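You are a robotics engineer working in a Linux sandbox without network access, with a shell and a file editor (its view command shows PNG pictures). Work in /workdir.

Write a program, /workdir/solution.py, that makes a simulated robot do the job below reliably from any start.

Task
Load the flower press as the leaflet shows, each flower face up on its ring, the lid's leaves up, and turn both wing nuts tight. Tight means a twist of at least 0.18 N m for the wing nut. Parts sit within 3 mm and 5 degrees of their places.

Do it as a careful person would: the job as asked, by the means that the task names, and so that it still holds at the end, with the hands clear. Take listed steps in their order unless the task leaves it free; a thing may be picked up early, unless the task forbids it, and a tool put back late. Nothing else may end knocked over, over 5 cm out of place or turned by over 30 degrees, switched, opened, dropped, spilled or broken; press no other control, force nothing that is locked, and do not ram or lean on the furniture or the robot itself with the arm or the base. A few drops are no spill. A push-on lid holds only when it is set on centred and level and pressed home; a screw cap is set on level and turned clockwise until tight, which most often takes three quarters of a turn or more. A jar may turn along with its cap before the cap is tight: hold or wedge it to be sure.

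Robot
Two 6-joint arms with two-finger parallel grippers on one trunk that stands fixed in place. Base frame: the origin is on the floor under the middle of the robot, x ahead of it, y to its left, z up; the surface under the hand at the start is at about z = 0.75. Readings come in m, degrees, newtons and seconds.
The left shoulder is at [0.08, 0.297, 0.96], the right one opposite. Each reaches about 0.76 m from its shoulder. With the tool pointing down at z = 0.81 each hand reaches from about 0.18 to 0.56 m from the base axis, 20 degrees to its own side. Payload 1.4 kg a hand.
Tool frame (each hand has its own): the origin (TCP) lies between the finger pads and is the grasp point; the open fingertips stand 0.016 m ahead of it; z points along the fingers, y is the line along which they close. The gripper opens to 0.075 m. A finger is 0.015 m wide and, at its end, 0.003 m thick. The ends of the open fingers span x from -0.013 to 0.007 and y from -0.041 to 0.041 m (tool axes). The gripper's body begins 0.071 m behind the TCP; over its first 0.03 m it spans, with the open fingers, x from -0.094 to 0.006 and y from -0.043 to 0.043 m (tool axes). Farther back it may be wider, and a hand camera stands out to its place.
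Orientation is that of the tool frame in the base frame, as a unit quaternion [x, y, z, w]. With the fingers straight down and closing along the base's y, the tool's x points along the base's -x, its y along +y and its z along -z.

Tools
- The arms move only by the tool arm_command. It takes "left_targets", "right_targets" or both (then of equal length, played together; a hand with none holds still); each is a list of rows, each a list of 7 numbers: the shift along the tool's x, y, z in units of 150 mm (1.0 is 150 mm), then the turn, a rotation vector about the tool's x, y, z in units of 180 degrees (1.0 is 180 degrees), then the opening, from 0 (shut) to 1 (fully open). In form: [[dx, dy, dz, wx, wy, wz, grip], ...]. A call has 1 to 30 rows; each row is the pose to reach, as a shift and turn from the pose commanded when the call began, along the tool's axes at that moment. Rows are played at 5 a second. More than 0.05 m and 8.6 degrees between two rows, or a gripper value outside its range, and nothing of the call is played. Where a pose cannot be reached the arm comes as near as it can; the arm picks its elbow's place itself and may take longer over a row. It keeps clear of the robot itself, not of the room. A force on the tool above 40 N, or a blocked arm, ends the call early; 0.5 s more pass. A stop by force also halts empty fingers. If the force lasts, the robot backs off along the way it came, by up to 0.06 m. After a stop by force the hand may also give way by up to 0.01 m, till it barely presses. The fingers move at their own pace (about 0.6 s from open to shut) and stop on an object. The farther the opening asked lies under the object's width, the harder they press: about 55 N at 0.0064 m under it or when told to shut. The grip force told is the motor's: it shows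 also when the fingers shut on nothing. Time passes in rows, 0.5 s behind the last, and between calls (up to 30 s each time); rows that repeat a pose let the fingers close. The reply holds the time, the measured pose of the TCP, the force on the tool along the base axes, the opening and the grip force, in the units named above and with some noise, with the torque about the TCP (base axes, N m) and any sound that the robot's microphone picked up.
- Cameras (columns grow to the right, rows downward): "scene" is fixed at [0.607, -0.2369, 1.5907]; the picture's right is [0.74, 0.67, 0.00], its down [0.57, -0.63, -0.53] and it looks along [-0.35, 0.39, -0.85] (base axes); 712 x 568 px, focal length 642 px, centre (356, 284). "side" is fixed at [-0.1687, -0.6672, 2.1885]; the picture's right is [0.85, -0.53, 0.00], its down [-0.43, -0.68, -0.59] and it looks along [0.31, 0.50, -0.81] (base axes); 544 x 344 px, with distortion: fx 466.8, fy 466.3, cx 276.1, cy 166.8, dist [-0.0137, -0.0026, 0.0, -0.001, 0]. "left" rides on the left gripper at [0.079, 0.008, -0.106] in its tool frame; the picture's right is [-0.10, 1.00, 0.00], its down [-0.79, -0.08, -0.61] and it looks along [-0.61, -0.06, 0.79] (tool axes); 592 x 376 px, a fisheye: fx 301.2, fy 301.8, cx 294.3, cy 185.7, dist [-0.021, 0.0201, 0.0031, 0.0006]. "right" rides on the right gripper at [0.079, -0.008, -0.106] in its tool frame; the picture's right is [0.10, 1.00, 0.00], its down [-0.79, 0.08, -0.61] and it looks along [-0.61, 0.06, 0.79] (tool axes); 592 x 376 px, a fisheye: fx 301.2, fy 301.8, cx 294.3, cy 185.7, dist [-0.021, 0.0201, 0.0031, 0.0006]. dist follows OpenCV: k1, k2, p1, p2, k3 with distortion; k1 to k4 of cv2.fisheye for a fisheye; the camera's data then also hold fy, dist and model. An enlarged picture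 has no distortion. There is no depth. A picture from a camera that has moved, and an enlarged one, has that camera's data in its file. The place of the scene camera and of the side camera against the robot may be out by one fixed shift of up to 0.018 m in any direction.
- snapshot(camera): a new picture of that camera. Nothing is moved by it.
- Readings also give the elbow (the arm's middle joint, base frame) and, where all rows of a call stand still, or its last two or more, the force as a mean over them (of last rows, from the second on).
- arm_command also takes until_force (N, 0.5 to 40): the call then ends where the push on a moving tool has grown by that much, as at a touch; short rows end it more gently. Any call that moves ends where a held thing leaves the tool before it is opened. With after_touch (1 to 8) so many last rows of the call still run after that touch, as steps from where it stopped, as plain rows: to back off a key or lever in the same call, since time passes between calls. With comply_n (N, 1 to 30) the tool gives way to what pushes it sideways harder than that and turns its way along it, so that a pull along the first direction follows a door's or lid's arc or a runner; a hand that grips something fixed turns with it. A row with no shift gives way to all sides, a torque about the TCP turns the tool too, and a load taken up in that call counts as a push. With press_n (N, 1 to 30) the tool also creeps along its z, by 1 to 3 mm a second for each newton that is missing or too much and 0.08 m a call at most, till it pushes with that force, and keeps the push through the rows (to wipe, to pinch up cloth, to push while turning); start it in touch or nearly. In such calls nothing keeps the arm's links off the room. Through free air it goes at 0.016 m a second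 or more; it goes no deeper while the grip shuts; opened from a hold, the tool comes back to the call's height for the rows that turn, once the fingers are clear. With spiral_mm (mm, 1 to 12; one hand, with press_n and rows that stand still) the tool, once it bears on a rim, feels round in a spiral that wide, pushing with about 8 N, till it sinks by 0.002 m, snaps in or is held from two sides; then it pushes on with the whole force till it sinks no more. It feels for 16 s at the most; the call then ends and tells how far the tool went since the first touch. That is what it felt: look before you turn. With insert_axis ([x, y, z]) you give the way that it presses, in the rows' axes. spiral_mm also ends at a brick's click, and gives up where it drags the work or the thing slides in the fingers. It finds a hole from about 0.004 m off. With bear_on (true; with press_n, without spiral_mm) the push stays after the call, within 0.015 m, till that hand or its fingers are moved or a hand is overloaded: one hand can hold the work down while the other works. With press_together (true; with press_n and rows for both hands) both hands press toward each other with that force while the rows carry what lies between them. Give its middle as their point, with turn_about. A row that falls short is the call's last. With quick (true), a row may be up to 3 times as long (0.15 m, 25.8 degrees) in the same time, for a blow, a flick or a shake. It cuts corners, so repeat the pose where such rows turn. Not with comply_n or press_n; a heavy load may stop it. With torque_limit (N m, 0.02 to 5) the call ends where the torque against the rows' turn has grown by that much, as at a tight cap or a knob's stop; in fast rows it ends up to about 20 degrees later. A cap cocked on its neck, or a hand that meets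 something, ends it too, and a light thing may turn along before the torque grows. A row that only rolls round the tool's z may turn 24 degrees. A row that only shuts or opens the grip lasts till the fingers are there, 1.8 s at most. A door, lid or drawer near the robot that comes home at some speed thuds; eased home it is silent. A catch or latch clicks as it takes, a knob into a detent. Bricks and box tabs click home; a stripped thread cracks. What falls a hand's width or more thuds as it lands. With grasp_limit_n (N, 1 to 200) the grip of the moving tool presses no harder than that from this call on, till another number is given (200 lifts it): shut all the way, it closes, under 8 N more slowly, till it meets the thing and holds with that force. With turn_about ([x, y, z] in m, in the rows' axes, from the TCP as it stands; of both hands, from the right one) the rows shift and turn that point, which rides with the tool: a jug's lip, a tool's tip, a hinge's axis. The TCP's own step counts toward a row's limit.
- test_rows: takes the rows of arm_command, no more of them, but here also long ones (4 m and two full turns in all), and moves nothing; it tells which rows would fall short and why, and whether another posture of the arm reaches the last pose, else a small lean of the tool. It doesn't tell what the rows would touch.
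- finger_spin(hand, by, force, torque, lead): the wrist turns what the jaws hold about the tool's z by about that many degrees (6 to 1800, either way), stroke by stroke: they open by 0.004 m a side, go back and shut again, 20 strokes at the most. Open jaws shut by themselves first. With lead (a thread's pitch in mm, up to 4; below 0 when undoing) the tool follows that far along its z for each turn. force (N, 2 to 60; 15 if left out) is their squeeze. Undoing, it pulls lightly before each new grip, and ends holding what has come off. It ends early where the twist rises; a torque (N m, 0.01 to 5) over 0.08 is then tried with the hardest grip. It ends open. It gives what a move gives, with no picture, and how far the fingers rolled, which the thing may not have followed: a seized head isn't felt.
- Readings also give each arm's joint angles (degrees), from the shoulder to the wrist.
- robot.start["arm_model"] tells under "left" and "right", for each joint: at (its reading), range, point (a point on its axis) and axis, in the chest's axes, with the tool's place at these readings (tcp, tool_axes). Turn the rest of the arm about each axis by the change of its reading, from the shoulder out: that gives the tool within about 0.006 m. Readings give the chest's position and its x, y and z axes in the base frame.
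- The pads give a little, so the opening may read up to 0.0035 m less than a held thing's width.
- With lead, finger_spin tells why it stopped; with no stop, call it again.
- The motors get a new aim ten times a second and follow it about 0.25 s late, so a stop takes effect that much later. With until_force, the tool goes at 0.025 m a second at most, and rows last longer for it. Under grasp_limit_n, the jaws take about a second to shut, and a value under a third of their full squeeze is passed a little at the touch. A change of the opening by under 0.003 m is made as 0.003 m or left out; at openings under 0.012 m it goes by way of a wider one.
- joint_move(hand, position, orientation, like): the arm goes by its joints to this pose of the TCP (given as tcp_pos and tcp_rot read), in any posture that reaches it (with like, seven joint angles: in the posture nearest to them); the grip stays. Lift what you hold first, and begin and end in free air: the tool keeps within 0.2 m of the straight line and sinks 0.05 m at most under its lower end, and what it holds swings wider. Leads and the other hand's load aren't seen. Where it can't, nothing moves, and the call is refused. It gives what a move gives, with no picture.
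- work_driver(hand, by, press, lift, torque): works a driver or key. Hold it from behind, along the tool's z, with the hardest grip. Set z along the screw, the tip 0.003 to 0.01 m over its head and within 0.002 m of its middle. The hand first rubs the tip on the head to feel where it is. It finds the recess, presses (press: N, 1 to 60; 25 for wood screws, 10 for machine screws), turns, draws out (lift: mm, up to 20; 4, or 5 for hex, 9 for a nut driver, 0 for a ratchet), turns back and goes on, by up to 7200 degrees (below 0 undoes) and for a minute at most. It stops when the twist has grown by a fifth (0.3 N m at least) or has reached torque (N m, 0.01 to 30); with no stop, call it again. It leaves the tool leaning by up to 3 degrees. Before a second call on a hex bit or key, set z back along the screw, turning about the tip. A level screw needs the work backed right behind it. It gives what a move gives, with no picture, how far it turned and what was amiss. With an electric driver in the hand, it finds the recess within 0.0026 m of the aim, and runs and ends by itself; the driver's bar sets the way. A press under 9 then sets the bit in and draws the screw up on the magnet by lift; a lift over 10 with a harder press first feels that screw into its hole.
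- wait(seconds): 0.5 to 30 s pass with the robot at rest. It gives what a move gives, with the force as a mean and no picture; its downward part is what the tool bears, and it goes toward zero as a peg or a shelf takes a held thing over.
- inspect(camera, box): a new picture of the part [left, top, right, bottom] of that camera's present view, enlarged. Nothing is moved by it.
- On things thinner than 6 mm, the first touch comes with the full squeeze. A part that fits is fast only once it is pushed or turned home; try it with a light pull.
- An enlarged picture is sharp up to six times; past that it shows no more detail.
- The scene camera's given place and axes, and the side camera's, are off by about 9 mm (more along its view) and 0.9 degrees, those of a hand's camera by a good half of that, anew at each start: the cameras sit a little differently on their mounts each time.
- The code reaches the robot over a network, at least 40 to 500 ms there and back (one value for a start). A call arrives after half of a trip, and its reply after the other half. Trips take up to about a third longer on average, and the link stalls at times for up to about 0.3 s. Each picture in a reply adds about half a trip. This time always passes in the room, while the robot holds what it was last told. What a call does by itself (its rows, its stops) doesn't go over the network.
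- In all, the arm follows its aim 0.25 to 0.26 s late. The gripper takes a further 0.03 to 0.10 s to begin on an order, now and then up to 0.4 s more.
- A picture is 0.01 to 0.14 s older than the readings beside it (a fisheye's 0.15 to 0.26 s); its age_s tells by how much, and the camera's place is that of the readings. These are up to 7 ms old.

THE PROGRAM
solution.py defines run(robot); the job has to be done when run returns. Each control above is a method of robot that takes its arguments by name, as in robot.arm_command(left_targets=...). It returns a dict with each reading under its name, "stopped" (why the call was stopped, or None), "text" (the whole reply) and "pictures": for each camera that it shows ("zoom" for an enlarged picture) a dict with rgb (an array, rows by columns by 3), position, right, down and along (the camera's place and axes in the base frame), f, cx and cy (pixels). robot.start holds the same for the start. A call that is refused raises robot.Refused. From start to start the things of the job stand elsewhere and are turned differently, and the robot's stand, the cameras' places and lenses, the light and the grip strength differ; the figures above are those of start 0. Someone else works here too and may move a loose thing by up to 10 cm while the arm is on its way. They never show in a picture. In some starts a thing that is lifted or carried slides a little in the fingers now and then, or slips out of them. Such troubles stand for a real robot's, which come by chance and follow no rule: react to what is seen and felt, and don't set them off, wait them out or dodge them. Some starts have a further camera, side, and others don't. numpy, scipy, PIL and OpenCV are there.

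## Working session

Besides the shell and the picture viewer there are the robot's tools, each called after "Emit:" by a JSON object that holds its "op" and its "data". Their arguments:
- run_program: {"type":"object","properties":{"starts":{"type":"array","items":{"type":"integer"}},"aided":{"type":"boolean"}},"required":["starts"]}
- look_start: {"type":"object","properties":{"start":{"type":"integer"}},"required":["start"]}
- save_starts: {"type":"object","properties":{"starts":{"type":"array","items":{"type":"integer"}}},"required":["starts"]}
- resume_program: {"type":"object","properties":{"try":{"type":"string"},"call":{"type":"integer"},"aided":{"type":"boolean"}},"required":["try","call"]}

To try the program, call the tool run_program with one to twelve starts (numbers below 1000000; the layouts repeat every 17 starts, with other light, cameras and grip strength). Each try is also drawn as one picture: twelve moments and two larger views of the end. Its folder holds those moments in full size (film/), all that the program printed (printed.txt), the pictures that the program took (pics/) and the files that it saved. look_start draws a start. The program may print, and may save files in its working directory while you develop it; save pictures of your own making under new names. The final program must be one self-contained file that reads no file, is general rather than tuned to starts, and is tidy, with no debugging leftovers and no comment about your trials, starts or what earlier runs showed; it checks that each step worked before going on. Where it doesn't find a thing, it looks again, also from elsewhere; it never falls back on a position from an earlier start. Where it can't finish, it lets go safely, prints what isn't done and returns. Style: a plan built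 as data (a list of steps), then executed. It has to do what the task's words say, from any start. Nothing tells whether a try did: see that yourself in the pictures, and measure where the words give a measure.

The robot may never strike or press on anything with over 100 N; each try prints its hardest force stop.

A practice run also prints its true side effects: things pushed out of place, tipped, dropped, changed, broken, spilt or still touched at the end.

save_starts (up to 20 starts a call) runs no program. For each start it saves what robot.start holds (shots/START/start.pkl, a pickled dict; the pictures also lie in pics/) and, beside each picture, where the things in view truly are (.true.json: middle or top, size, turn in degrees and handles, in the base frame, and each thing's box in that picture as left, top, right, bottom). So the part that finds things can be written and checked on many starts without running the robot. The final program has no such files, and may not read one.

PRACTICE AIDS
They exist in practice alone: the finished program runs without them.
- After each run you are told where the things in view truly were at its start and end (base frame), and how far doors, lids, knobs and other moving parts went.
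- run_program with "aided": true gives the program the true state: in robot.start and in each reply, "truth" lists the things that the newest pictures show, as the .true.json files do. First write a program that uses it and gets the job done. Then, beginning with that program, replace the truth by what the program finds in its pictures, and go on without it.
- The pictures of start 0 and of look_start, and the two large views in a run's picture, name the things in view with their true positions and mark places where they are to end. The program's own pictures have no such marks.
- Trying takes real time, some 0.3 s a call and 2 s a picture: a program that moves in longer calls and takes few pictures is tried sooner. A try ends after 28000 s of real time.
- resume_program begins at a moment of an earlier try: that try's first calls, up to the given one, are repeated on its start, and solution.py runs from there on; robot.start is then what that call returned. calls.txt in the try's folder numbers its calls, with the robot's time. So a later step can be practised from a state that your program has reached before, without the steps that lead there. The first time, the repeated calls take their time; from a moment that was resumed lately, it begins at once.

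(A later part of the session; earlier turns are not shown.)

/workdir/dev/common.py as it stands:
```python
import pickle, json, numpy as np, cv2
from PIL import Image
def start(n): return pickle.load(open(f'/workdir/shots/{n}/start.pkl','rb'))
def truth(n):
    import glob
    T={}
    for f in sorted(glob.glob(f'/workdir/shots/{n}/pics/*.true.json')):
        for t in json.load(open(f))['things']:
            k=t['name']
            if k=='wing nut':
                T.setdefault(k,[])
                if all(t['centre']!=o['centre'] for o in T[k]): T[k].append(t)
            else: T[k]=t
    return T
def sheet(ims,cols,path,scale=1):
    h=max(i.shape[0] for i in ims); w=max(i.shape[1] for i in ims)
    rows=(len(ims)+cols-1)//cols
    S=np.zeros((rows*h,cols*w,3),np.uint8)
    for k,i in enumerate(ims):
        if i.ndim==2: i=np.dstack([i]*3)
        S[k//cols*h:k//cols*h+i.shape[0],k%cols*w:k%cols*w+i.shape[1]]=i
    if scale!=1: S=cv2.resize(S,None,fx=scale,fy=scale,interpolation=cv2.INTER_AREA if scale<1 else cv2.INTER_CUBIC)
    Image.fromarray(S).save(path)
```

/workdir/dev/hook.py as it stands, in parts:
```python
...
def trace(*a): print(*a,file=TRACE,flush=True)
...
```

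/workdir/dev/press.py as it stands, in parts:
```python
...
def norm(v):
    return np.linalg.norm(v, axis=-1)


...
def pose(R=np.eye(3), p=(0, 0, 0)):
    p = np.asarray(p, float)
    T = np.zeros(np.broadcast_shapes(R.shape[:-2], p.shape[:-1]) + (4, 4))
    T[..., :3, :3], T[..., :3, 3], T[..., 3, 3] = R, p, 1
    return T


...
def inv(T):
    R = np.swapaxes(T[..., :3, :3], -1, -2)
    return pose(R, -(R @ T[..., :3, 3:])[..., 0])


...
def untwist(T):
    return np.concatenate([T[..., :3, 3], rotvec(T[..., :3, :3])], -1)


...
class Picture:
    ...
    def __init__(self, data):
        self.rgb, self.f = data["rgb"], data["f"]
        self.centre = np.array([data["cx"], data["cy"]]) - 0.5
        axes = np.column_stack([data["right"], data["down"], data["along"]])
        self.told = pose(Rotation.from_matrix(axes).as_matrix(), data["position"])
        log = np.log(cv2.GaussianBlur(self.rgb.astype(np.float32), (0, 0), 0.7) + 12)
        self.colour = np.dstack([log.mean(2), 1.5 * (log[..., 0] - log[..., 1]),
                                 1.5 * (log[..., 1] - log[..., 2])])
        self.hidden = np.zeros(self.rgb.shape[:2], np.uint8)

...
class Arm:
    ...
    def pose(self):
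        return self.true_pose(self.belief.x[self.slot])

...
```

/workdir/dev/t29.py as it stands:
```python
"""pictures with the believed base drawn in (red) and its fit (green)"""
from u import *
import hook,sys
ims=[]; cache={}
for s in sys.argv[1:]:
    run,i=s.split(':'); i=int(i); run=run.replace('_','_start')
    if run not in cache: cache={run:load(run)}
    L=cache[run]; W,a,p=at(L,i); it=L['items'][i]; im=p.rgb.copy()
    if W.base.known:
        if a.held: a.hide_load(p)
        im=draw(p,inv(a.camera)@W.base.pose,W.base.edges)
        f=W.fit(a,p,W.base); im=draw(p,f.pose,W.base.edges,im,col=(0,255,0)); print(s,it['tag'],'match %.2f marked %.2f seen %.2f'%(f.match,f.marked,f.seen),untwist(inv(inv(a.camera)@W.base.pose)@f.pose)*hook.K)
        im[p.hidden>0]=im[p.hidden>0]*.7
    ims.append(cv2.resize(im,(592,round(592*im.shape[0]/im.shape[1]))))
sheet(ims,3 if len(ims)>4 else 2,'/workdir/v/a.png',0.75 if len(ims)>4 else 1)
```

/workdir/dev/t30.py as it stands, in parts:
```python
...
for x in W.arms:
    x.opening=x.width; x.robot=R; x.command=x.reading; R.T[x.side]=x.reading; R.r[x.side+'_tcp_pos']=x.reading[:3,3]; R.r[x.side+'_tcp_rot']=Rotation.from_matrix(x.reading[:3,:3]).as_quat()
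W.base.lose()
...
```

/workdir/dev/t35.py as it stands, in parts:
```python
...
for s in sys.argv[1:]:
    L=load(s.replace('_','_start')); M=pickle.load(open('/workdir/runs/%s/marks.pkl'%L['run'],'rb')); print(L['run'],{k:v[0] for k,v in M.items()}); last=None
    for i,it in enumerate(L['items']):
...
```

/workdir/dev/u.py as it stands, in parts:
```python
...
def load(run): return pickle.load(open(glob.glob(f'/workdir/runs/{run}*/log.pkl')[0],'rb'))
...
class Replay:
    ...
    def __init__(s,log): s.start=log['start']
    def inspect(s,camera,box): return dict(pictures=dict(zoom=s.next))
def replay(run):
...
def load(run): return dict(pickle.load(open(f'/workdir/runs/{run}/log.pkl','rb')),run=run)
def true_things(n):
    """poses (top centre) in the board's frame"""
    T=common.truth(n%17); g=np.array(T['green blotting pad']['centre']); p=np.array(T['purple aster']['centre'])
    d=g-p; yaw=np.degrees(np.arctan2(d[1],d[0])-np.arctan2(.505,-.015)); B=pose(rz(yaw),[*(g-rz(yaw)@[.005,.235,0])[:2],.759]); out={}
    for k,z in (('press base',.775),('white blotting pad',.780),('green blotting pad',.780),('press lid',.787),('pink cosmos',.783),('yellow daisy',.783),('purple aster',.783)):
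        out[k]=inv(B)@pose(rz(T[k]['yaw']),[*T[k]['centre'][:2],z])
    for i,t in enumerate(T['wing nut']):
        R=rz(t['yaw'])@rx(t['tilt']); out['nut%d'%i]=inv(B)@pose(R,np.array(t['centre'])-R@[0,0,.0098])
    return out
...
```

```bash
cd /workdir/dev && cat > t36.py <<'E'
"""true offsets (world x) of the parts against the base over time"""
from u import *
import hook,sys
for s in sys.argv[1:]:
    L=load(s.replace('_','_start')); M=pickle.load(open('/workdir/runs/%s/marks.pkl'%L['run'],'rb')); print(L['run'],{k:v[0] for k,v in M.items()}); last=None
    for i,it in enumerate(L['items']):
        if it['call']>=M[8][0] and it['truth']:
            T={x['name']:x for x in it['truth']}; out=[]
            if 'press base' not in T: continue
            b=np.array(T['press base']['centre']); fl=sorted([T[n] for n in ('pink cosmos','yellow daisy','purple aster') if n in T],key=lambda x:-x['centre'][1])
            u=pickle.Unpickler(io.BytesIO(it['state'])); u.persistent_load=lambda i: None; W=u.load()
            out=['base %3.0f %3.0f %4.0f'%(b[0]*1e3,b[1]*1e3,T['press base']['yaw'])]
            for n,x in [(n[:1],T.get(n)) for n in ('white blotting pad','green blotting pad','press lid')]+[('F',x) for x in fl]:
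                out.append('%s %2.0f %3.0f %3.0f t%s'%(n,*(np.array(x['centre'])-b)*1000,x.get('tilt')) if x and norm(np.subtract(x['centre'],b))<.1 else ' '*15)
            st=''.join((a.side[0].upper() if a.astride is W.base else '-') for a in W.arms)
            if out!=last: print('%3d %s %-8s %s'%(it['call'],it['side'][0],it['tag'][:8],st),*out,sep='|')
            last=out
E
python t36.py 033_58 033_51 033_65 | cut -c1-170; rm -f trace.txt blob.bin
```

```text
033_start58 {1: 19, 2: 34, 3: 37, 4: 56, 5: 133, 6: 153, 7: 180, 8: 183, 9: 203, 10: 224, 11: 238, 12: 270, 13: 329, 14: 407, 15: 546, 16: 552}
183 r confirm  --|base 343   2   90|w  1   0  -7 t0|               |               |F  0  45  -2 t0|F  0   0  -2 t0|F  1 -43  -2 t0
195 l confirm  --|base 343   2   90|w  1   0  -7 t0|g -70   0  35 t4|               |F  0  45  -2 t0|F  0   0  -2 t0|F  1 -43  -2 t0
199 l see_load --|base 343   2   90|w  0   0  -7 t0|g -1   0  17 t1|               |F -1  45  -2 t0|F  0   0  -2 t0|F  0 -43  -2 t0
203 l confirm  --|base 343   2   90|w  0   0  -7 t0|g -1   0   2 t0|               |F -1  45  -2 t0|F  0   0  -2 t0|F  0 -43  -2 t0
214 l confirm  --|base 343   2   90|w  0   0  -7 t0|g -1   0   2 t0|p -71   1  42 t1|F -1  45  -2 t0|F  0   0  -2 t0|F  0 -43  -2 t0
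220 l see_load --|base 342   2   90|w  1   0  -7 t0|g  0   0   2 t0|p  0  -1  20 t1|F  0  45  -2 t0|F  1   0  -2 t0|F  1 -43  -2 t0
224 l confirm  --|base 342   2   90|w  1   0  -7 t0|g -1   0   2 t0|p -1   0  11 t0|F -1  45  -2 t0|F  0   0  -2 t0|F  1 -43  -2 t0
256 r spot_nut --|base 342   2   90|w  1   0  -7 t0|g -1   0   2 t0|p -1   0  11 t0|F -1  45  -2 t0|F  1   0  -2 t0|F  1 -43  -2 t0
286 l confirm  -R|base 342   2   90|w  1   0  -7 t0|g  0   0   2 t0|p  0   0  11 t0|F -1  45  -2 t0|F  0   0  -2 t0|F  1 -43  -2 t0
294 l see_on_s -R|base 342   2   91|w -1   0  -7 t0|g -1   0   2 t0|p -1   0  11 t0|F -3  45  -2 t0|F -1   1  -2 t0|F  0 -43  -2 t0
299 l see_on_s -R|base 341   2   91|w  0   0  -7 t0|g  0   0   2 t0|p  0   0  11 t0|F -2  45  -2 t0|F  0   1  -2 t0|F  1 -43  -2 t0
305 l see_on_s -R|base 341   2   91|w  0   1  -7 t0|g  0   0   2 t0|p  0   0  11 t0|F -2  45  -2 t0|F  0   1  -2 t0|F  1 -43  -2 t0
329 l see_on_s -R|base 341   2   91|w  0   1  -7 t0|g  0   0   3 t0|p  0   0  11 t0|F -2  45  -2 t0|F  0   1  -2 t0|F  1 -43  -2 t0
336 r confirm  --|base 341   2   91|w  0   1  -7 t0|g  0   0   2 t0|p  0   0  11 t0|F -2  45  -2 t0|F  0   1  -2 t0|F  1 -43  -2 t0
350 r confirm  L-|base 340   2   91|w  0   1  -7 t0|g  0   0   3 t0|p  0   0  11 t0|F -2  45  -2 t0|F  0   1  -2 t0|F  1 -43  -2 t0
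356 r see_load L-|base 340   2   91|w  0   0  -6 t0|g  0   0   3 t0|p  0   0  11 t0|F -2  45  -2 t0|F  0   1  -2 t0|F  1 -43  -2 t0
360 r see_on_s L-|base 340   2   91|w  0   0  -7 t0|g  0   0   2 t0|p  0   0  11 t0|F -2  45  -2 t0|F  0   1  -2 t0|F  1 -43  -2 t0
377 r see_on_s L-|base 340   2   91|w  0   0  -7 t0|g  0   0   2 t0|p  0   0  11 t0|F -3  45  -2 t0|F -1   1  -2 t0|F  1 -43  -2 t0
389 r see_on_s L-|base 339   2   91|w  0   0  -7 t0|g  0   0   2 t0|p  0   0  11 t0|F -2  45  -2 t0|F  0   1  -2 t0|F  1 -43  -2 t0
395 r see_on_s L-|base 339   1   90|w  0   1  -7 t0|g  0   0   2 t0|p  0   1  11 t0|F -2  45  -2 t0|F  0   1  -2 t0|F  1 -43  -2 t0
401 r see_on_s L-|base 338   1   90|w  0   1  -7 t0|g  1   0   2 t0|p  1   0  11 t0|F -2  45  -2 t0|F  0   1  -2 t0|F  1 -43  -2 t0
407 r see_on_s L-|base 338   1   90|w  1   1  -7 t0|g  1   0   2 t0|p  1   0  11 t0|F -2  45  -2 t0|F  0   1  -2 t0|F  1 -43  -2 t0
413 r see_on_s L-|base 338   1   90|w  0   1  -7 t0|g  0   0   2 t0|p  0   0  11 t0|F -2  45  -2 t0|F  0   1  -2 t0|F  1 -43  -2 t0
419 r see_on_s L-|base 338   1   90|w  0   1  -7 t0|g  0   0   2 t0|p  0   0  11 t0|F -2  45  -2 t0|F -1   1  -2 t0|F  0 -43  -2 t0
425 r see_on_s L-|base 337   1   90|w  1   0  -7 t0|g  1   0   2 t0|p  1   0  11 t0|F -1  45  -2 t0|F  0   1  -2 t0|F  1 -43  -2 t0
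431 r see_on_s L-|base 337   1   90|w  0   0  -7 t0|g  0  -1   3 t1|p  0  -1  12 t1|F -2  44  -2 t0|F  0   0  -2 t0|F  0 -44  -2 t0
436 r see_on_s L-|base 337   0   90|w  0   1  -7 t0|g  0   0   3 t1|p  0   0  12 t1|F -2  45  -2 t0|F -1   1  -2 t0|F  0 -43  -2 t0
442 r see_on_s L-|base 337   0   90|w  0   1  -6 t0|g  0   0   4 t1|p  0   0  12 t1|F -1  45  -2 t0|F  0   1  -2 t0|F  0 -43  -2 t0
447 r see_on_s L-|base 337   0   90|w  0   0  -6 t0|g  0   0   4 t1|p  0   0  12 t1|F -2  45  -2 t0|F  0   1  -2 t0|F  0 -43  -2 t0
458 l scan     --|base 337   0   90|w  0   1  -7 t0|g  0   0   3 t1|p  0   0  12 t1|F -2  45  -2 t0|F  0   1  -2 t0|F  0 -43  -2 t0
465 r see_on_s L-|base 337   0   89|w  0   0  -7 t0|g  1   0   3 t1|p  1   0  12 t1|F -1  45  -2 t0|F  0   1  -2 t0|F  0 -43  -2 t0
473 r see_on_s L-|base 337   0   89|w  0   0  -6 t0|g  1   0   3 t1|p  1  -1  12 t1|F -1  45  -2 t0|F  0   1  -2 t0|F  0 -43  -2 t0
484 l see_on_s -R|base 338   0   89|w  0   0  -6 t0|g  0   0   3 t1|p  0   0  12 t1|F -2  45  -2 t0|F -1   1  -2 t0|F  0 -43  -2 t0
492 l see_on_s -R|base 338   0   89|w  0   1  -6 t0|g  0   0   3 t1|p  0   0  12 t1|F -2  45  -2 t0|F -1   1  -2 t0|F -1 -43  -2 t0
498 l see_on_s -R|base 338   0   89|w  0   0  -6 t0|g  0   0   3 t1|p  0   0  11 t1|F -2  45  -2 t0|F -1   1  -2 t0|F -1 -43  -2 t0
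505 l see_on_s -R|base 337   0   89|w  1   1  -6 t0|g  1   0   3 t0|p  1   0  11 t0|F -1  45  -2 t0|F  0   1  -2 t0|F  0 -43  -2 t0
517 l see_on_s -R|base 338   0   89|w  0   0  -7 t0|g  0   0   2 t0|p  0   0  11 t0|F -2  45  -2 t0|F -1   1  -2 t0|F -1 -43  -2 t0
522 l see_on_s -R|base 338   0   89|w  0   0  -7 t0|g  1   0   2 t0|p  1   0  11 t0|F -2  45  -2 t0|F -1   1  -2 t0|F  0 -43  -2 t0
531 l confirm  -R|base 338   0   89|w  0   0  -7 t0|g  1   0   2 t0|p  0   0  11 t0|F -2  45  -2 t0|F -1   1  -2 t0|F  0 -43  -2 t0
538 r see_on_s L-|base 338   0   89|w  0   0  -6 t0|g  1   0   2 t0|p  0   0  11 t0|F -2  45  -2 t0|F -1   1  -2 t0|F  0 -43  -2 t0
541 r see_on_s L-|base 338   0   89|w  0   0  -6 t0|g  0   0   2 t0|p  0   0  11 t0|F -2  45  -2 t0|F -1   1  -2 t0|F -1 -43  -2 t0
546 r see_on_s L-|base 338  -1   89|w  0   1  -6 t0|g  0   0   3 t0|p  0   0  11 t0|F -2  45  -2 t0|F -1   1  -2 t0|F -1 -43  -2 t0
033_start51 {1: 19, 2: 32, 3: 35, 4: 71, 5: 119, 6: 146, 7: 162, 8: 164, 9: 183, 10: 202, 11: 216, 12: 247, 13: 329, 14: 416, 15: 527, 16: 533}
164 r confirm  --|base 290  29   99|w  1  -1  -7 t0|               |               |F -8  43  -2 t0|F -1   0  -2 t0|F  7 -44  -2 t0
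175 l confirm  --|base 290  29   99|w  1  -1  -7 t0|g -67   1  39 t0|               |F -8  43  -2 t0|F -1   0  -2 t0|F  7 -44  -2 t0
179 l see_load --|base 290  29   99|w  1  -1  -7 t0|g -1   0  18 t0|               |F -8  43  -2 t0|F -1   0  -2 t0|F  7 -44  -2 t0
183 l confirm  --|base 290  29   99|w  1  -1  -7 t0|g -1   0   2 t0|               |F -8  43  -2 t0|F -1   0  -2 t0|F  6 -44  -2 t0
193 l confirm  --|base 290  29   99|w  1  -1  -7 t0|g -1   0   2 t0|p -69   1  42 t1|F -8  43  -2 t0|F -1   0  -2 t0|F  6 -44  -2 t0
198 l see_load --|base 290  29   99|w  0  -1  -7 t0|g -1   0   2 t0|p -1   0  22 t1|F -8  43  -2 t0|F -1   0  -2 t0|F  6 -44  -2 t0
202 l confirm  --|base 290  29   99|w  0  -1  -7 t0|g -1   0   2 t0|p -1   0  11 t0|F -9  43  -2 t0|F -1   0  -2 t0|F  6 -44  -2 t0
273 l confirm  -R|base 288  29   99|w  1   0  -7 t0|g  0   0   2 t0|p  0   0  11 t0|F -7  43  -2 t0|F  0   0  -2 t0|F  7 -44  -2 t0
277 l see_load -R|base 288  29   99|w  1   0  -6 t0|g  0   0   3 t0|p  0   1  11 t0|F -9  43  -2 t0|F -1   0  -2 t0|F  6 -43  -2 t0
281 l see_on_s -R|base 288  29   99|w  1   0  -7 t0|g  0   0   3 t0|p  0   1  11 t0|F -9  44  -2 t0|F -1   1  -2 t0|F  6 -43  -2 t0
287 l see_on_s -R|base 288  30   99|w  1  -1  -7 t0|g  0   0   3 t0|p  0   0  11 t0|F -9  43  -2 t0|F -1   0  -2 t0|F  6 -44  -2 t0
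299 l see_on_s -R|base 288  30   99|w  0  -1  -7 t0|g -1   0   3 t0|p -1   0  11 t0|F -10  43  -2 t0|F -1   0  -2 t0|F  6 -44  -2 t0
311 l see_on_s -R|base 288  30   99|w  0  -1  -7 t0|g -1   0   3 t0|p -1   0  11 t0|F -10  43  -2 t0|F -2   0  -2 t0|F  6 -44  -2 t0
317 l see_on_s -R|base 287  30   99|w  1   0  -7 t0|g  0   0   3 t0|p  0   0  11 t0|F -9  43  -2 t0|F -1   0  -2 t0|F  7 -44  -2 t0
329 l see_on_s -R|base 287  30   99|w  1   0  -7 t0|g  0   0   3 t0|p  0   0  11 t0|F -9  43  -2 t0|F -1   1  -2 t0|F  7 -43  -2 t0
336 r confirm  --|base 287  30   99|w  1   0  -7 t0|g  0   0   2 t0|p  0   1  11 t0|F -9  43  -2 t0|F -1   1  -2 t0|F  7 -43  -2 t0
352 r confirm  L-|base 287  30   99|w  1   0  -7 t0|g  0   0   3 t0|p  0   1  11 t0|F -9  43  -2 t0|F -1   1  -2 t0|F  7 -43  -2 t0
356 r see_load L-|base 287  30   99|w  1   0  -7 t0|g  0   0   3 t0|p  0   0  11 t0|F -9  43  -2 t0|F -1   1  -2 t0|F  7 -43  -2 t0
360 r see_on_s L-|base 286  30   99|w  0  -1  -7 t0|g  0   0   3 t0|p  0   0  11 t0|F -9  43  -2 t0|F -1   0  -2 t0|F  6 -44  -2 t0
371 r see_on_s L-|base 286  30   98|w -1  -1  -7 t0|g -1   0   3 t0|p  0   0  11 t0|F -10  42  -2 t0|F -2   0  -2 t0|F  5 -44  -2 t0
377 r see_on_s L-|base 285  30   98|w  0  -1  -7 t0|g  0  -1   3 t0|p  0   0  11 t0|F -9  42  -2 t0|F -1  -1  -2 t0|F  6 -44  -2 t0
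383 r see_on_s L-|base 285  29   98|w -1   0  -7 t0|g -1   0   3 t0|p  0   1  11 t0|F -9  43  -2 t0|F -2   0  -2 t0|F  5 -44  -2 t0
390 r see_on_s L-|base 284  29   98|w  0   0  -7 t0|g  0   0   2 t0|p  1   1  11 t0|F -9  43  -2 t0|F -1   0  -2 t0|F  6 -44  -2 t0
396 r see_on_s L-|base 284  29   98|w  0  -1  -7 t0|g  0   0   3 t0|p  1   1  11 t0|F -9  43  -2 t0|F -1   0  -2 t0|F  6 -44  -2 t0
402 r see_on_s L-|base 284  29   98|w  0  -1  -7 t0|g  0   0   3 t0|p  0   0  11 t0|F -9  43  -2 t0|F -2   0  -2 t0|F  5 -44  -2 t0
410 r see_on_s L-|base 284  29   98|w -1  -1  -7 t0|g -1   0   3 t0|p  0   0  11 t0|F -9  43  -2 t0|F -2   0  -2 t0|F  5 -44  -2 t0
416 r see_on_s L-|base 283  29   98|w  0  -1  -7 t0|g  0   0   3 t0|p  1   0  11 t0|F -8  43  -2 t0|F -1   0  -2 t0|F  6 -44  -2 t0
429 r see_on_s L-|base 283  29   98|w  0  -1  -7 t0|g  0  -1   2 t0|p  0   0  11 t0|F -9  42  -2 t0|F -2  -1  -2 t0|F  5 -44  -2 t0
441 r see_on_s L-|base 282  28   97|w  0  -1  -7 t0|g  0   0   3 t1|p  1   0  11 t1|F -8  43  -2 t0|F -1   0  -2 t0|F  5 -44  -2 t0
464 r see_on_s L-|base 282  28   98|w  0  -1  -7 t0|g  0   0   3 t1|p  0   0  11 t1|F -9  43  -2 t0|F -2   0  -2 t0|F  5 -44  -2 t0
472 r see_on_s L-|base 281  28   97|w  0  -1  -7 t0|g  0   0   3 t1|p  1   0  11 t1|F -8  43  -2 t0|F -1   0  -2 t0|F  5 -44  -2 t0
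482 l see_on_s -R|base 282  28   98|w  0  -1  -7 t0|g  0   0   3 t1|p  0   0  11 t1|F -9  43  -2 t0|F -2   0  -2 t0|F  5 -44  -2 t0
491 l see_on_s -R|base 281  28   98|w  0   0  -7 t0|g  0   0   3 t0|p  1   1  11 t0|F -9  43  -2 t0|F -1   0  -2 t0|F  6 -44  -2 t0
497 l see_on_s -R|base 281  28   98|w  0   0  -6 t0|g  0   0   3 t0|p  1   1  11 t0|F -9  43  -2 t0|F -2   0  -2 t0|F  5 -44  -2 t0
503 l see_on_s -R|base 281  28   97|w  0   0  -6 t1|g  0   0   3 t1|p  1   1  11 t1|F -8  43  -2 t1|F -2   0  -2 t1|F  5 -44  -2 t1
508 l see_on_s -R|base 281  28   96|w  0  -1  -6 t0|g  0   0   3 t0|p  1   1  11 t0|F -8  43  -2 t0|F -2   0  -2 t0|F  4 -44  -2 t0
519 r see_on_s L-|base 280  28   97|w  0  -1  -7 t0|g  0   0   2 t0|p  1   0  11 t0|F -8  43  -2 t0|F -1   0  -2 t0|F  5 -44  -2 t0
521 r see_on_s L-|base 280  28   96|w  0  -1  -7 t0|g  0   0   2 t0|p  1   0  11 t0|F -8  43  -2 t0|F -1   0  -2 t0|F  5 -44  -2 t0
527 r see_on_s L-|base 280  28   96|w  0  -1  -7 t0|g  0   0   2 t0|p  0   0  11 t0|F -8  43  -2 t0|F -2   0  -2 t0|F  4 -44  -2 t0
033_start65 {1: 20, 2: 37, 3: 40, 4: 60, 5: 76, 6: 91, 7: 111, 8: 113, 9: 136, 10: 165, 11: 193, 12: 210, 13: 278, 14: 371, 15: 453, 16: 459}
113 r confirm  --|base 342  -6  -90|w -1   1  -7 t0|               |               |F -2  45  -2 t0|F -1   0  -2 t0|F  0 -43  -2 t0
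123 l confirm  --|base 342  -6  -90|w -1   1  -7 t0|g -68   2  38 t3|               |F -2  45  -2 t0|F -1   0  -2 t0|F  0 -43  -2 t0
132 l see_load --|base 342  -6  -90|w -1   1  -7 t0|g -1   1  20 t1|               |F -2  45  -2 t0|F -1   0  -2 t0|F  0 -43  -2 t0
136 l confirm  --|base 342  -6  -90|w -1   1  -7 t0|g -1   1   2 t0|               |F -3  45  -2 t0|F -1   0  -2 t0|F  0 -43  -2 t0
153 l confirm  --|base 342  -6  -90|w -1   1  -7 t0|g -1   1   2 t0|p -70   1  45 t1|F -3  45  -2 t0|F -1   0  -2 t0|F  0 -43  -2 t0
161 l see_load --|base 342  -6  -90|w -1   1  -7 t0|g -1   1   2 t0|p -1   1  20 t1|F -3  45  -2 t0|F -2   0  -2 t0|F -1 -43  -2 t0
165 l confirm  --|base 341  -6  -90|w  0   1  -7 t0|g  0   1   2 t0|p  0   1  11 t0|F -2  45  -2 t0|F -1   0  -2 t0|F  0 -43  -2 t0
226 l see_load -R|base 341  -5  -90|w  0   0  -7 t0|g  0   0   2 t0|p  0   0  11 t0|F -2  44  -2 t0|F -1  -1  -2 t0|F  0 -44  -2 t0
232 l see_load -R|base 341  -5  -90|w -1   0  -7 t0|g -1   0   2 t0|p  0   0  11 t0|F -4  45  -2 t0|F -2  -1  -2 t0|F  0 -43  -2 t0
236 l see_on_s -R|base 341  -5  -90|w -1   0  -7 t0|g -1   1   2 t0|p  0   0  11 t0|F -4  45  -2 t0|F -2   0  -2 t0|F  0 -43  -2 t0
242 l see_on_s -R|base 341  -5  -90|w  0   1  -7 t0|g  0   1   2 t0|p  0   1  11 t0|F -4  45  -2 t0|F -2   0  -2 t0|F  0 -43  -2 t0
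254 l see_on_s -R|base 341  -5  -90|w  0   1  -7 t0|g  0   1   2 t0|p  0   1  11 t0|F -4  46  -2 t0|F -2   0  -2 t0|F  0 -43  -2 t0
266 l see_on_s -R|base 341  -5  -90|w -1   1  -7 t0|g  0   1   2 t0|p  0   1  11 t0|F -4  46  -2 t0|F -2   0  -2 t0|F  0 -42  -2 t0
272 l see_on_s -R|base 341  -4  -90|w -1   0  -7 t0|g  0   0   2 t0|p  0   0  11 t0|F -4  45  -2 t0|F -2  -1  -2 t0|F  0 -43  -2 t0
278 l see_on_s -R|base 341  -4  -90|w -1   0  -7 t0|g  0   0   3 t0|p  0   0  11 t0|F -4  45  -2 t0|F -2   0  -2 t0|F  0 -43  -2 t0
285 r confirm  --|base 341  -4  -90|w -1   0  -7 t0|g  0   0   2 t0|p  0   0  11 t0|F -4  45  -2 t0|F -2   0  -2 t0|F  0 -43  -2 t0
301 r confirm  L-|base 341  -4  -90|w -1   0  -7 t0|g -1   0   2 t0|p  0   0  11 t0|F -4  45  -2 t0|F -2   0  -2 t0|F  0 -43  -2 t0
306 r see_load L-|base 340  -4  -90|w  0   0  -7 t0|g  0   0   2 t0|p  1   0  11 t0|F -3  45  -2 t0|F -1  -1  -2 t0|F  0 -43  -2 t0
322 r see_on_s L-|base 341  -4  -90|w -1   0  -7 t0|g -1   0   2 t0|p  0   0  11 t0|F -4  45  -2 t0|F -2   0  -2 t0|F  0 -43  -2 t0
328 r see_on_s L-|base 340  -4  -90|w  0   0  -7 t0|g  0   0   2 t0|p  1   0  11 t0|F -3  45  -2 t0|F -1  -1  -2 t0|F  0 -43  -2 t0
341 r see_on_s L-|base 340  -4  -90|w  0   0  -7 t0|g  0   0   2 t0|p  0   0  11 t0|F -3  45  -2 t0|F -1  -1  -2 t0|F  0 -43  -2 t0
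347 r see_on_s L-|base 340  -4  -90|w  0   0  -7 t0|g  0   0   2 t0|p  1   0  11 t0|F -3  45  -2 t0|F -1  -1  -2 t0|F  0 -43  -2 t0
353 r see_on_s L-|base 340  -4  -90|w  0   0  -7 t0|g  0   0   2 t0|p  0   0  11 t0|F -3  45  -2 t0|F -1  -1  -2 t0|F  0 -43  -2 t0
365 r see_on_s L-|base 340  -4  -90|w  0   0  -7 t0|g  0   0   2 t0|p  1   0  11 t0|F -3  45  -2 t0|F -1  -1  -2 t0|F  0 -43  -2 t0
383 r see_on_s L-|base 341  -4  -90|w -1   0  -7 t0|g  0   0   3 t1|p  0   0  12 t1|F -4  45  -2 t0|F -2  -1  -2 t0|F  0 -43  -2 t1
388 r see_on_s L-|base 340  -5  -91|w -1   1  -6 t0|g -1   1   3 t1|p  0   0  12 t1|F -3  45  -2 t0|F -2   0  -2 t0|F -1 -43  -2 t1
394 r see_on_s L-|base 339  -5  -91|w  0   0  -6 t1|g  0   0   3 t1|p  0   0  12 t1|F -2  45  -2 t1|F -2   0  -2 t1|F -1 -43  -2 t1
405 l see_on_s -R|base 338  -5  -91|w  0   0  -6 t0|g  0   0   4 t1|p  1   0  12 t1|F -3  45  -2 t0|F -2  -1  -2 t0|F  0 -43  -2 t0
407 l see_on_s -R|base 338  -6  -91|w  0   1  -6 t0|g  0   1   4 t1|p  1   1  12 t1|F -3  46  -2 t0|F -2   0  -2 t0|F  0 -42  -2 t0
413 l see_on_s -R|base 338  -6  -91|w -1   1  -7 t0|g  0   1   3 t1|p  1   0  12 t1|F -3  45  -2 t0|F -2   0  -2 t0|F -1 -43  -2 t0
419 l see_on_s -R|base 338  -6  -91|w -1   0  -7 t0|g  0   1   3 t1|p  1   0  11 t1|F -3  45  -2 t0|F -2   0  -2 t0|F -1 -43  -2 t0
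425 l see_on_s -R|base 338  -6  -91|w  0   1  -7 t0|g  0   1   3 t0|p  1   0  11 t0|F -3  45  -2 t0|F -2   0  -2 t0|F -1 -43  -2 t0
430 l see_on_s -R|base 338  -6  -91|w  0   0  -7 t0|g  0   1   3 t0|p  1   0  11 t0|F -3  45  -2 t0|F -2   0  -2 t0|F -1 -43  -2 t0
435 l see_on_s -R|base 338  -6  -91|w  0   0  -7 t0|g  1   1   3 t0|p  1   0  11 t0|F -2  45  -2 t0|F -1   0  -2 t0|F  0 -43  -2 t0
439 l confirm  -R|base 338  -6  -91|w  0   0  -7 t0|g  1   1   3 t0|p  1   0  11 t0|F -2  45  -2 t0|F -1   0  -2 t0|F -1 -43  -2 t0
445 r see_on_s L-|base 339  -6  -91|w -1   0  -7 t0|g  0   1   3 t0|p  0   0  11 t0|F -3  45  -2 t0|F -2   0  -2 t0|F -1 -43  -2 t0
448 r see_on_s L-|base 339  -7  -91|w -1   1  -6 t0|g  0   1   3 t0|p  0   1  11 t0|F -3  46  -2 t0|F -2   0  -2 t0|F -1 -43  -2 t0
453 r see_on_s L-|base 338  -7  -92|w -1   0  -6 t1|g  0   0   3 t1|p  0   0  11 t1|F -2  45  -2 t1|F -2   0  -2 t1|F -2 -43  -2 t1
```

```bash
cd /workdir/runs/033_start51 && awk '/^pic 20 /,/^pic 40 /' trace.txt | cut -c1-260; head -c 1500 calls.txt
```

```text
pic 20 call 74 t 163.8 right confirm take creep [-1.72  0.15  1.19 -0.15 -0.05 -0.04]
   surprise 0.0 
   settle (0.0015,) [[2.1, -1.4, 1.2], [-0.3, 0.3, 0.7]] [-0.17  0.03  0.2 ] F [ 0.  -0.4 -0.1]
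   settle (0.002,) [[0.6, 0.1, -1.1]] [ 0.14  0.12 -0.05] F [-0.3 -0.1  0.4]
pic 21 call 81 t 176.6 right confirm lay_flower creep [-1.42  0.02  1.38 -0.1  -0.04 -0.03]
   load pink flower w 29.4 [ 0.35 -0.05  0.   -0.   -0.    0.  ]
   fit base match 0.99 marked 1.00 seen 0.71 [-3.05  1.12  0.01  0.15  0.42 -0.19]
   surprise 7.1 
   settle (0.0007,) [[1.0, -1.6, -4.4], [-0.1, -0.7, -3.9], [-0.0, -0.9, -4.0], [-0.3, -0.7, -4.1], [-0.1, -0.8, -3.9], [-0.2, -0.7, -3.7], [-0.0, -1.0, -3.7], [-0.3, -0.7, -3.6], [-0.2, -0.9, -3.7]] [-0.19 -0.09 -0.09] F [-0.2  0.1  6.5]
pic 22 call 93 t 195.8 right confirm lay_flower creep [-1.42  0.25  1.19 -0.2  -0.12 -0.01]
   fit base match 0.99 marked 0.99 seen 0.80 [-1.92 -1.19  0.17  0.07  0.45 -0.23]
   surprise 10.5 
   surprise 0.0 
pic 23 call 96 t 203.7 left confirm take creep [-0.22 -0.68  0.75 -0.08  0.09 -0.02]
   surprise 0.0 
   settle (0.0015,) [[0.5, -0.7, 2.3]] [-0.1  -0.25  0.33] F [-0.6 -0.2  0.7]
pic 24 call 102 t 213.8 left confirm lay_flower creep [-0.34 -0.45  0.52 -0.02  0.15 -0.07]
   load pink flower w 29.4 [-0.  -0.8  0.   0.  -0.  -0. ]
   fit base match 0.76 marked 0.90 seen 0.93 [ 1.36 -1.51  0.43  0.11  0.36  1.01]
   surprise 17.2 
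   settle (0.0007,) [[0.7, -0.9, 0.6], [-0.5, -0.3, -0.3]] [ 0.03 -0.03 -0.19] F [ 0.3  0.4 -1.2]
pic 25 call 107 t 222.0 left confirm lay_flower creep [-0.45 -0.86  0.48  0.02  0.21  0.02]
   fit base match 0.80 marked 0.97 seen 0.97 [ 1.08 -0.7   0.59  0.06  0.49  0.73]
   surprise 9.0 
   surprise 0.0 
pic 26 call 109 t 224.3 left confirm take creep [-0.42 -0.89  0.38  0.01  0.13  0.01]
   surprise 0.0 
   settle (0.0015,) [[-0.0, -1.6, 2.4]] [-0.4  -0.23 -0.14] F [-1.3  2.3  0.7]
pic 27 call 115 t 234.5 left confirm lay_flower creep [-0.4  -0.74  0.74 -0.04  0.09 -0.02]
   load pink flower w 29.4 [-0.4   1.31  0.   -0.   -0.   -0.  ]
   fit base match 0.78 marked 0.97 seen 0.93 [-0.13  1.02  0.25 -0.04  0.52  0.48]
   surprise 5.7 
   settle (0.0007,) [[-0.0, -0.3, -0.0]] [ 0.08 -0.06  0.  ] F [-0.8  0.7  0.7]
pic 28 call 119 t 240.9 left confirm lay_flower creep [-0.2  -0.51  0.59 -0.01  0.05  0.  ]
   fit base match 0.78 marked 0.97 seen 0.97 [ 0.71 -0.93  0.46 -0.    0.49  0.58]
   surprise 6.9 
   surprise 0.0 
t 241 c 119 Done: lay the pink flower on its ring. [7 min]
MARK 5 call 119
pic 29 call 121 t 244.0 left confirm take creep [-0.06 -0.62  0.7  -0.02  0.05 -0.08]
   surprise 0.0 
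   settle (0.0015,) [[0.0, -0.9, 0.2]] [-0.1  -0.18 -0.13] F [-1.2  0.9  0.5]
   settle (0.002,) [[-1.1, 0.5, -0.5]] [-0.02  0.05  0.11] F [0.2 0.1 0.3]
pic 30 call 127 t 255.0 left confirm lay_flower creep [-0.43 -0.73  0.36 -0.08  0.1   0.02]
   load yellow flower w 29.4 [-0.2  0.8  0.   0.  -0.  -0. ]
   fit base match 0.83 marked 0.92 seen 0.86 [ 0.33 -0.34 -0.76 -0.36 -0.36 -0.1 ]
   surprise 3.1 
   settle (0.0007,) [[0.4, -1.2, -2.0], [0.9, -0.4, -1.9], [-0.1, -0.9, -1.7]] [-0.03 -0.07  0.07] F [-1.1  0.8  3.5]
pic 31 call 133 t 264.8 left confirm lay_flower creep [-0.45 -0.36  0.77 -0.04  0.15  0.05]
   fit base match 0.76 marked 0.88 seen 0.96 [-1.97 -1.44 -0.11  0.19 -0.26 -0.34]
   surprise 14.4 
   surprise 0.0 
pic 32 call 135 t 267.4 left confirm take creep [-0.18 -0.84  0.53 -0.05  0.04 -0.01]
   surprise 0.0 
   settle (0.0015,) [[-0.3, -0.4, 1.0]] [ 0.18  0.01 -0.1 ] F [-1.4  1.9  0.4]
pic 33 call 141 t 277.7 left confirm lay_flower creep [ 0.17 -0.78  0.71 -0.08  0.09 -0.02]
   load yellow flower w 29.4 [-0.27  0.51  0.    0.    0.   -0.  ]
   fit base match 0.84 marked 0.88 seen 0.92 [-2.67 -0.7   0.44 -0.13 -0.03 -0.45]
   surprise 18.9 
   settle (0.0007,) [[-0.6, -0.5, 1.3], [0.4, 0.3, 0.6]] [ 0.08 -0.11 -0.11] F [ 0.4 -1.8 -0.3]
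pic 34 call 146 t 286.0 left confirm lay_flower creep [ 0.96 -0.7   0.17 -0.11  0.07 -0.15]
   fit base match 0.78 marked 0.87 seen 0.97 [-1.76 -1.09 -0.01 -0.08  0.04 -0.14]
   surprise 10.4 
   surprise 0.0 
t 286 c 146 Done: lay the yellow flower on its ring. [8 min]
MARK 6 call 146
pic 35 call 149 t 294.3 right confirm take creep [-1.51  0.25  0.97 -0.21 -0.06 -0.08]
   surprise 0.0 
   settle (0.0015,) [[1.2, 0.2, 3.0]] [ 0.09 -0.07 -0.05] F [-0.1  0.3  0.1]
   settle (0.002,) [[0.4, -0.0, 2.2], [-1.0, 0.1, 0.5]] [-0.06 -0.11  0.11] F [-0.7 -0.7 -0.4]
pic 36 call 156 t 307.3 right confirm lay_flower creep [-1.55  0.02  1.27 -0.16 -0.02  0.02]
   load purple flower w 29.4 [-0.15 -0.32  0.   -0.   -0.    0.  ]
   fit base match 0.99 marked 0.94 seen 0.71 [-1.19 -0.14  3.12  0.69 -0.19 -0.17]
   surprise 14.7 
   settle (0.0007,) [[0.7, -0.4, 1.3], [-0.9, 0.4, 1.1], [0.1, -0.5, 0.7]] [-0.04  0.1   0.16] F [-0.1  0.3 -0.6]
pic 37 call 162 t 316.6 right confirm lay_flower creep [-1.81  0.29  1.37 -0.09 -0.02 -0.  ]
   fit base match 0.98 marked 0.81 seen 0.81 [-1.39 -0.41  3.64  0.54  0.02 -0.24]
   surprise 21.2 
   surprise 0.0 
t 317 c 162 Done: lay the purple flower on its ring. [9 min]
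MARK 7 call 162
pic 38 call 164 t 320.0 right confirm check_flowers creep [-0.98  0.06  1.16 -0.09 -0.07 -0.09]
   fit base match 0.99 marked 0.97 seen 1.00 [-0.8  -1.27  1.35 -0.42  0.72 -0.39]
   surprise 13.5 
   surprise 0.0 
   surprise 0.0 
   surprise 0.0 
t 320 c 164 Done: check all three flowers. [9 min]
      TRUE pink [-44.6  -0.   -2. ] t0 yellow [ 0.2  1.  -2. ] t0 purple [43.7  1.2 -2. ] t0 white blot [-1.1 -0.8 -7. ] t0 | seen [np.float64(1.1), np.float64(1.2), np.float64(1.2)] yaw 99.0 99
MARK 8 call 164
pic 39 call 167 t 327.4 left confirm take creep [ 0.18 -0.79  0.32 -0.16 -0.05 -0.02]
   fit green pad match 1.00 marked 1.00 seen 1.00 [ 0.47 -0.01 -0.6   0.06  0.24 -0.31]
   surprise 3.5 
   settle (0.0015,) [[-0.5, 0.7, 0.1]] [0.22 0.35 0.14] F [0.4 0.2 1. ]
   settle (0.002,) [[1.1, -0.4, 1.2], [-0.8, 0.4, -0.1]] [-0.03 -0.05 -0.09] F [ 1.2  0.6 -0.1]
pic 40 call 173 t 336.8 left see_load sl creep [ 0.18 -0.62  0.42 -0.08  0.02 -0.04]
1 2.7 s arm_command
2 5.5 s arm_command
3 5.9 s inspect
4 14.1 s arm_command
5 14.5 s inspect
6 18.7 s arm_command
7 19.2 s inspect
8 23.4 s arm_command
9 26.3 s arm_command
10 26.8 s inspect
11 31.9 s arm_command
12 32.4 s inspect
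13 36.0 s arm_command
14 36.4 s inspect
15 40.6 s arm_command
16 43.6 s arm_command
17 44.1 s inspect
18 51.3 s arm_command
19 51.8 s inspect
20 61.3 s arm_command
21 61.8 s inspect
22 64.4 s arm_command
23 65.8 s arm_command
24 67.1 s arm_command
25 68.7 s arm_command
26 72.2 s arm_command
27 72.7 s inspect
28 74.4 s arm_command
29 75.9 s arm_command
30 77.2 s arm_command
31 79.1 s arm_command
32 79.5 s inspect
33 82.9 s arm_command
34 86.1 s arm_command
35 86.5 s inspect
36 90.3 s arm_command
37 93.2 s arm_command
38 93.7 s inspect
39 96.4 s arm_command
40 97.9 s arm_command
41 99.8 s arm_command
42 101.3 s arm_command
43 101.8 s inspect
44 105.2 s arm_command
45 106.9 s arm_command
46 112.2 s arm_command
47 113.8 s arm_command
48 115.0 s arm_command
49 116.9 s arm_command
50 118.4 s arm_command
51 120.8 s arm_command
52 121.3 s inspect
53 125.8 s arm_command
54 126.2 s inspect
55 128.8 s arm_command
56 130.8 s arm_command
57 132.7 s arm_command
58 134.2 s arm_command
59 134.7 s inspect
60 139.5 s arm_command
61 140.0 s inspect
62 145.1 s arm_command
63 146.6 s arm_command
64 148.0 s arm_command
65 149.5 s arm_command
66 151.6 s arm_command
67 152.1 s inspect
68 154.2 s arm_command
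69 155.5 s arm_command
70 157.4 s arm_command
71 157.9 s inspect
```

```bash
cd /workdir/dev && python t29.py 033_51:21 033_51:22 033_51:30 033_51:31 033_62:37 033_62:40; rm -f trace.txt blob.bin
```

```text
033_51:21 confirm match 0.99 marked 1.00 seen 0.71 [-3.05  1.12  0.01  0.15  0.42 -0.19]
033_51:22 confirm match 0.99 marked 0.99 seen 0.80 [-1.92 -1.19  0.17  0.07  0.45 -0.23]
033_51:30 confirm match 0.83 marked 0.92 seen 0.86 [ 0.33 -0.34 -0.76 -0.36 -0.36 -0.1 ]
033_51:31 confirm match 0.76 marked 0.88 seen 0.96 [-1.97 -1.44 -0.11  0.19 -0.26 -0.34]
033_62:37 confirm match 0.85 marked 0.76 seen 0.87 [-1.08  2.13  1.36 -0.09 -0.06  0.14]
033_62:40 confirm match 0.51 marked 1.00 seen 0.80 [-1.45 -2.47 -1.46 -0.07  0.17 -1.4 ]
```

View /workdir/v/a.png

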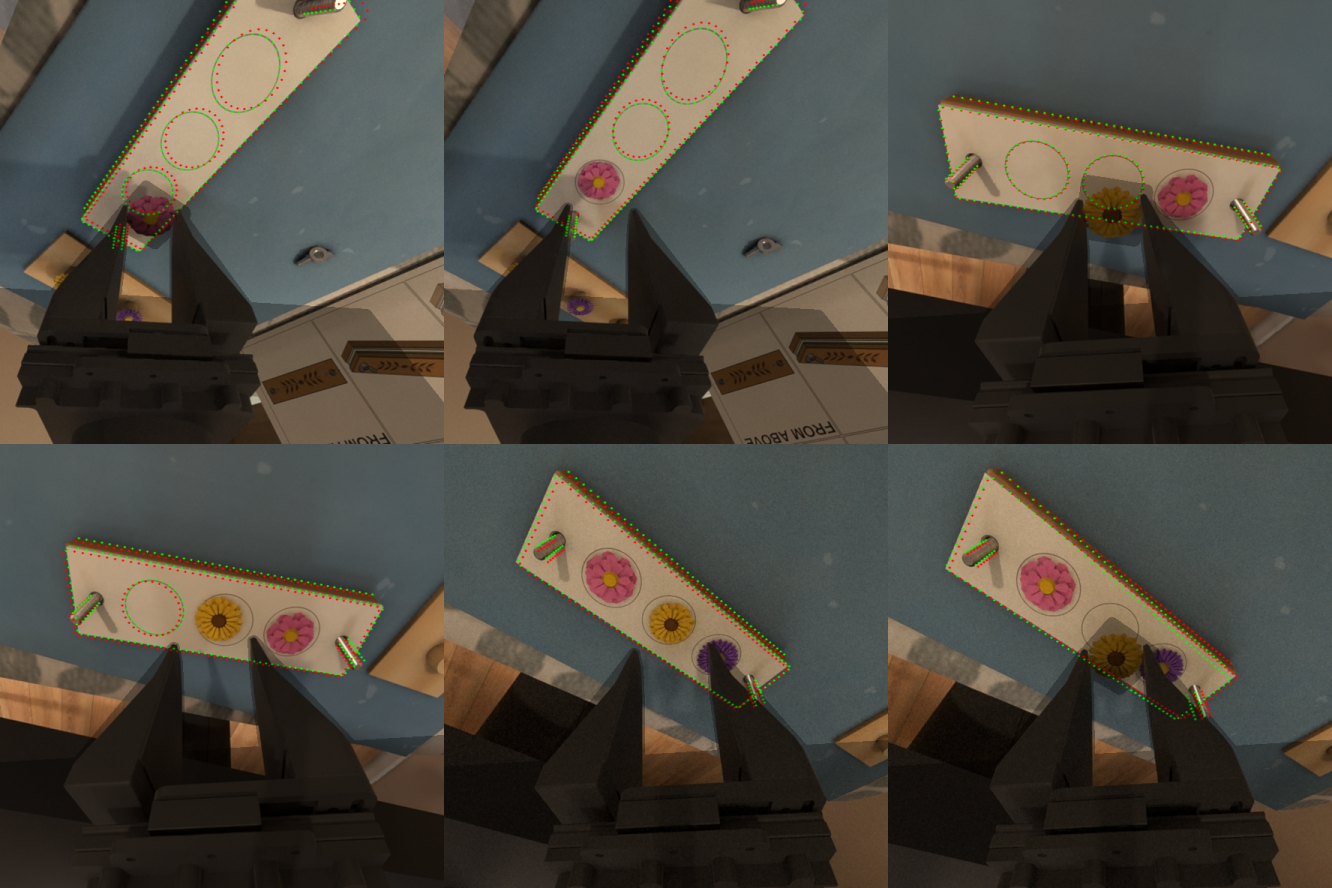

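```bash
cd /workdir/dev && cat > t37.py <<'E'
from u import *
import glob
for f in sorted(glob.glob('/workdir/shots/*/start.pkl'))[:8]:
    s=pickle.load(open(f,'rb')); out=[]
    for side in ('left','right'):
        d=s['pictures'][side]; T=pose(Rotation.from_matrix(np.column_stack([d['right'],d['down'],d['along']])).as_matrix(),d['position'])
        R=pose(Rotation.from_quat(s[side+'_tcp_rot']).as_matrix(),s[side+'_tcp_pos']); out.append(untwist(inv(R)@T)*np.repeat([1000,1],3))
    print(f.split('/')[-2],*out)
E
python t37.py
python - <<'E'
import re,glob,numpy as np
np.set_printoptions(suppress=True,precision=2,linewidth=200)
for f in sorted(glob.glob('/workdir/runs/033_*/trace.txt')):
    d={'left':[],'right':[]}
    for l in open(f,errors='ignore'):
        m=re.match(r'pic \d+ call \d+ t \S+ (\w+) (\w+) (\w+) creep \[(.*)\]',l)
        if m:
            v=np.array(m[4].split(),float)
            if abs(v).max()>0.15: d[m[1]].append(v)
    print(f.split('/')[-2],*[(np.median(d[s],0)[:3].round(2).tolist(),np.std(d[s],0)[:3].round(2).tolist()) for s in d])
E
```

```text
0 [  80.3     8.06 -106.1   -28.45  -31.19   91.9 ] [  79.87   -8.49 -106.53  -30.63  -27.48   81.09]
1 [  79.67    8.31 -105.88  -28.42  -31.33   91.82] [  80.07   -7.83 -106.59  -30.61  -27.65   81.11]
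10 [  79.62    8.52 -105.88  -28.42  -31.49   91.73] [  80.25   -7.49 -106.56  -30.57  -27.79   81.05]
11 [  80.05    7.32 -105.81  -28.26  -31.4    91.81] [  79.34   -8.18 -106.65  -30.38  -27.74   81.  ]
12 [  80.42    7.87 -105.53  -28.54  -31.38   91.76] [  80.07   -8.19 -106.62  -30.54  -27.65   81.15]
13 [  79.44    8.55 -105.85  -28.41  -31.36   91.82] [  80.29   -7.13 -106.73  -30.59  -27.7    81.21]
14 [  78.95    8.27 -105.74  -28.32  -31.31   91.83] [  79.58   -7.03 -106.9   -30.43  -27.65   81.1 ]
15 [  79.3     6.99 -105.5   -28.32  -31.47   91.66] [  78.95   -8.01 -106.35  -30.49  -27.78   81.05]
033_start51 ([0.07, -0.37, 0.25], [0.35, 0.49, 0.28]) ([-1.42, 0.68, 1.25], [0.3, 0.33, 0.19])
033_start52 ([0.09, -0.53, 0.26], [0.39, 0.61, 0.3]) ([0.24, 0.53, -0.49], [0.28, 0.4, 0.22])
033_start53 ([-0.31, -0.28, 0.41], [0.43, 0.41, 0.17]) ([-0.14, -0.06, -0.52], [0.45, 0.38, 0.24])
033_start58 ([0.12, -0.6, 0.4], [0.47, 0.53, 0.26]) ([0.31, 0.19, -0.54], [0.52, 0.65, 0.24])
033_start59 ([-0.35, 0.25, 0.32], [0.43, 0.66, 0.26]) ([-0.32, -0.16, -0.54], [0.46, 0.63, 0.2])
033_start60 ([-0.48, -0.64, 1.08], [0.44, 0.59, 0.22]) ([0.06, 0.3, -0.65], [0.33, 0.56, 0.21])
033_start62 ([0.0, 0.18, 0.35], [0.42, 0.32, 0.18]) ([-0.06, 0.53, -0.55], [0.54, 0.22, 0.16])
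033_start63 ([-0.48, 0.08, 0.54], [0.35, 0.53, 0.24]) ([-0.28, -0.2, -0.53], [0.41, 0.69, 0.28])
033_start64 ([-0.16, -0.8, 0.5], [0.74, 0.41, 0.16]) ([0.66, -0.02, -0.56], [0.8, 0.43, 0.21])
033_start65 ([0.36, 0.13, 0.41], [0.7, 0.37, 0.28]) ([-0.5, 0.5, -0.6], [0.65, 0.28, 0.23])
033_start66 ([0.26, -0.56, 0.3], [0.29, 0.54, 0.2]) ([0.07, 0.27, -0.59], [0.37, 0.41, 0.24])
033_start67 ([-0.24, -0.18, 0.38], [0.31, 0.47, 0.2]) ([0.68, -0.07, 0.38], [0.27, 0.43, 0.21])
```

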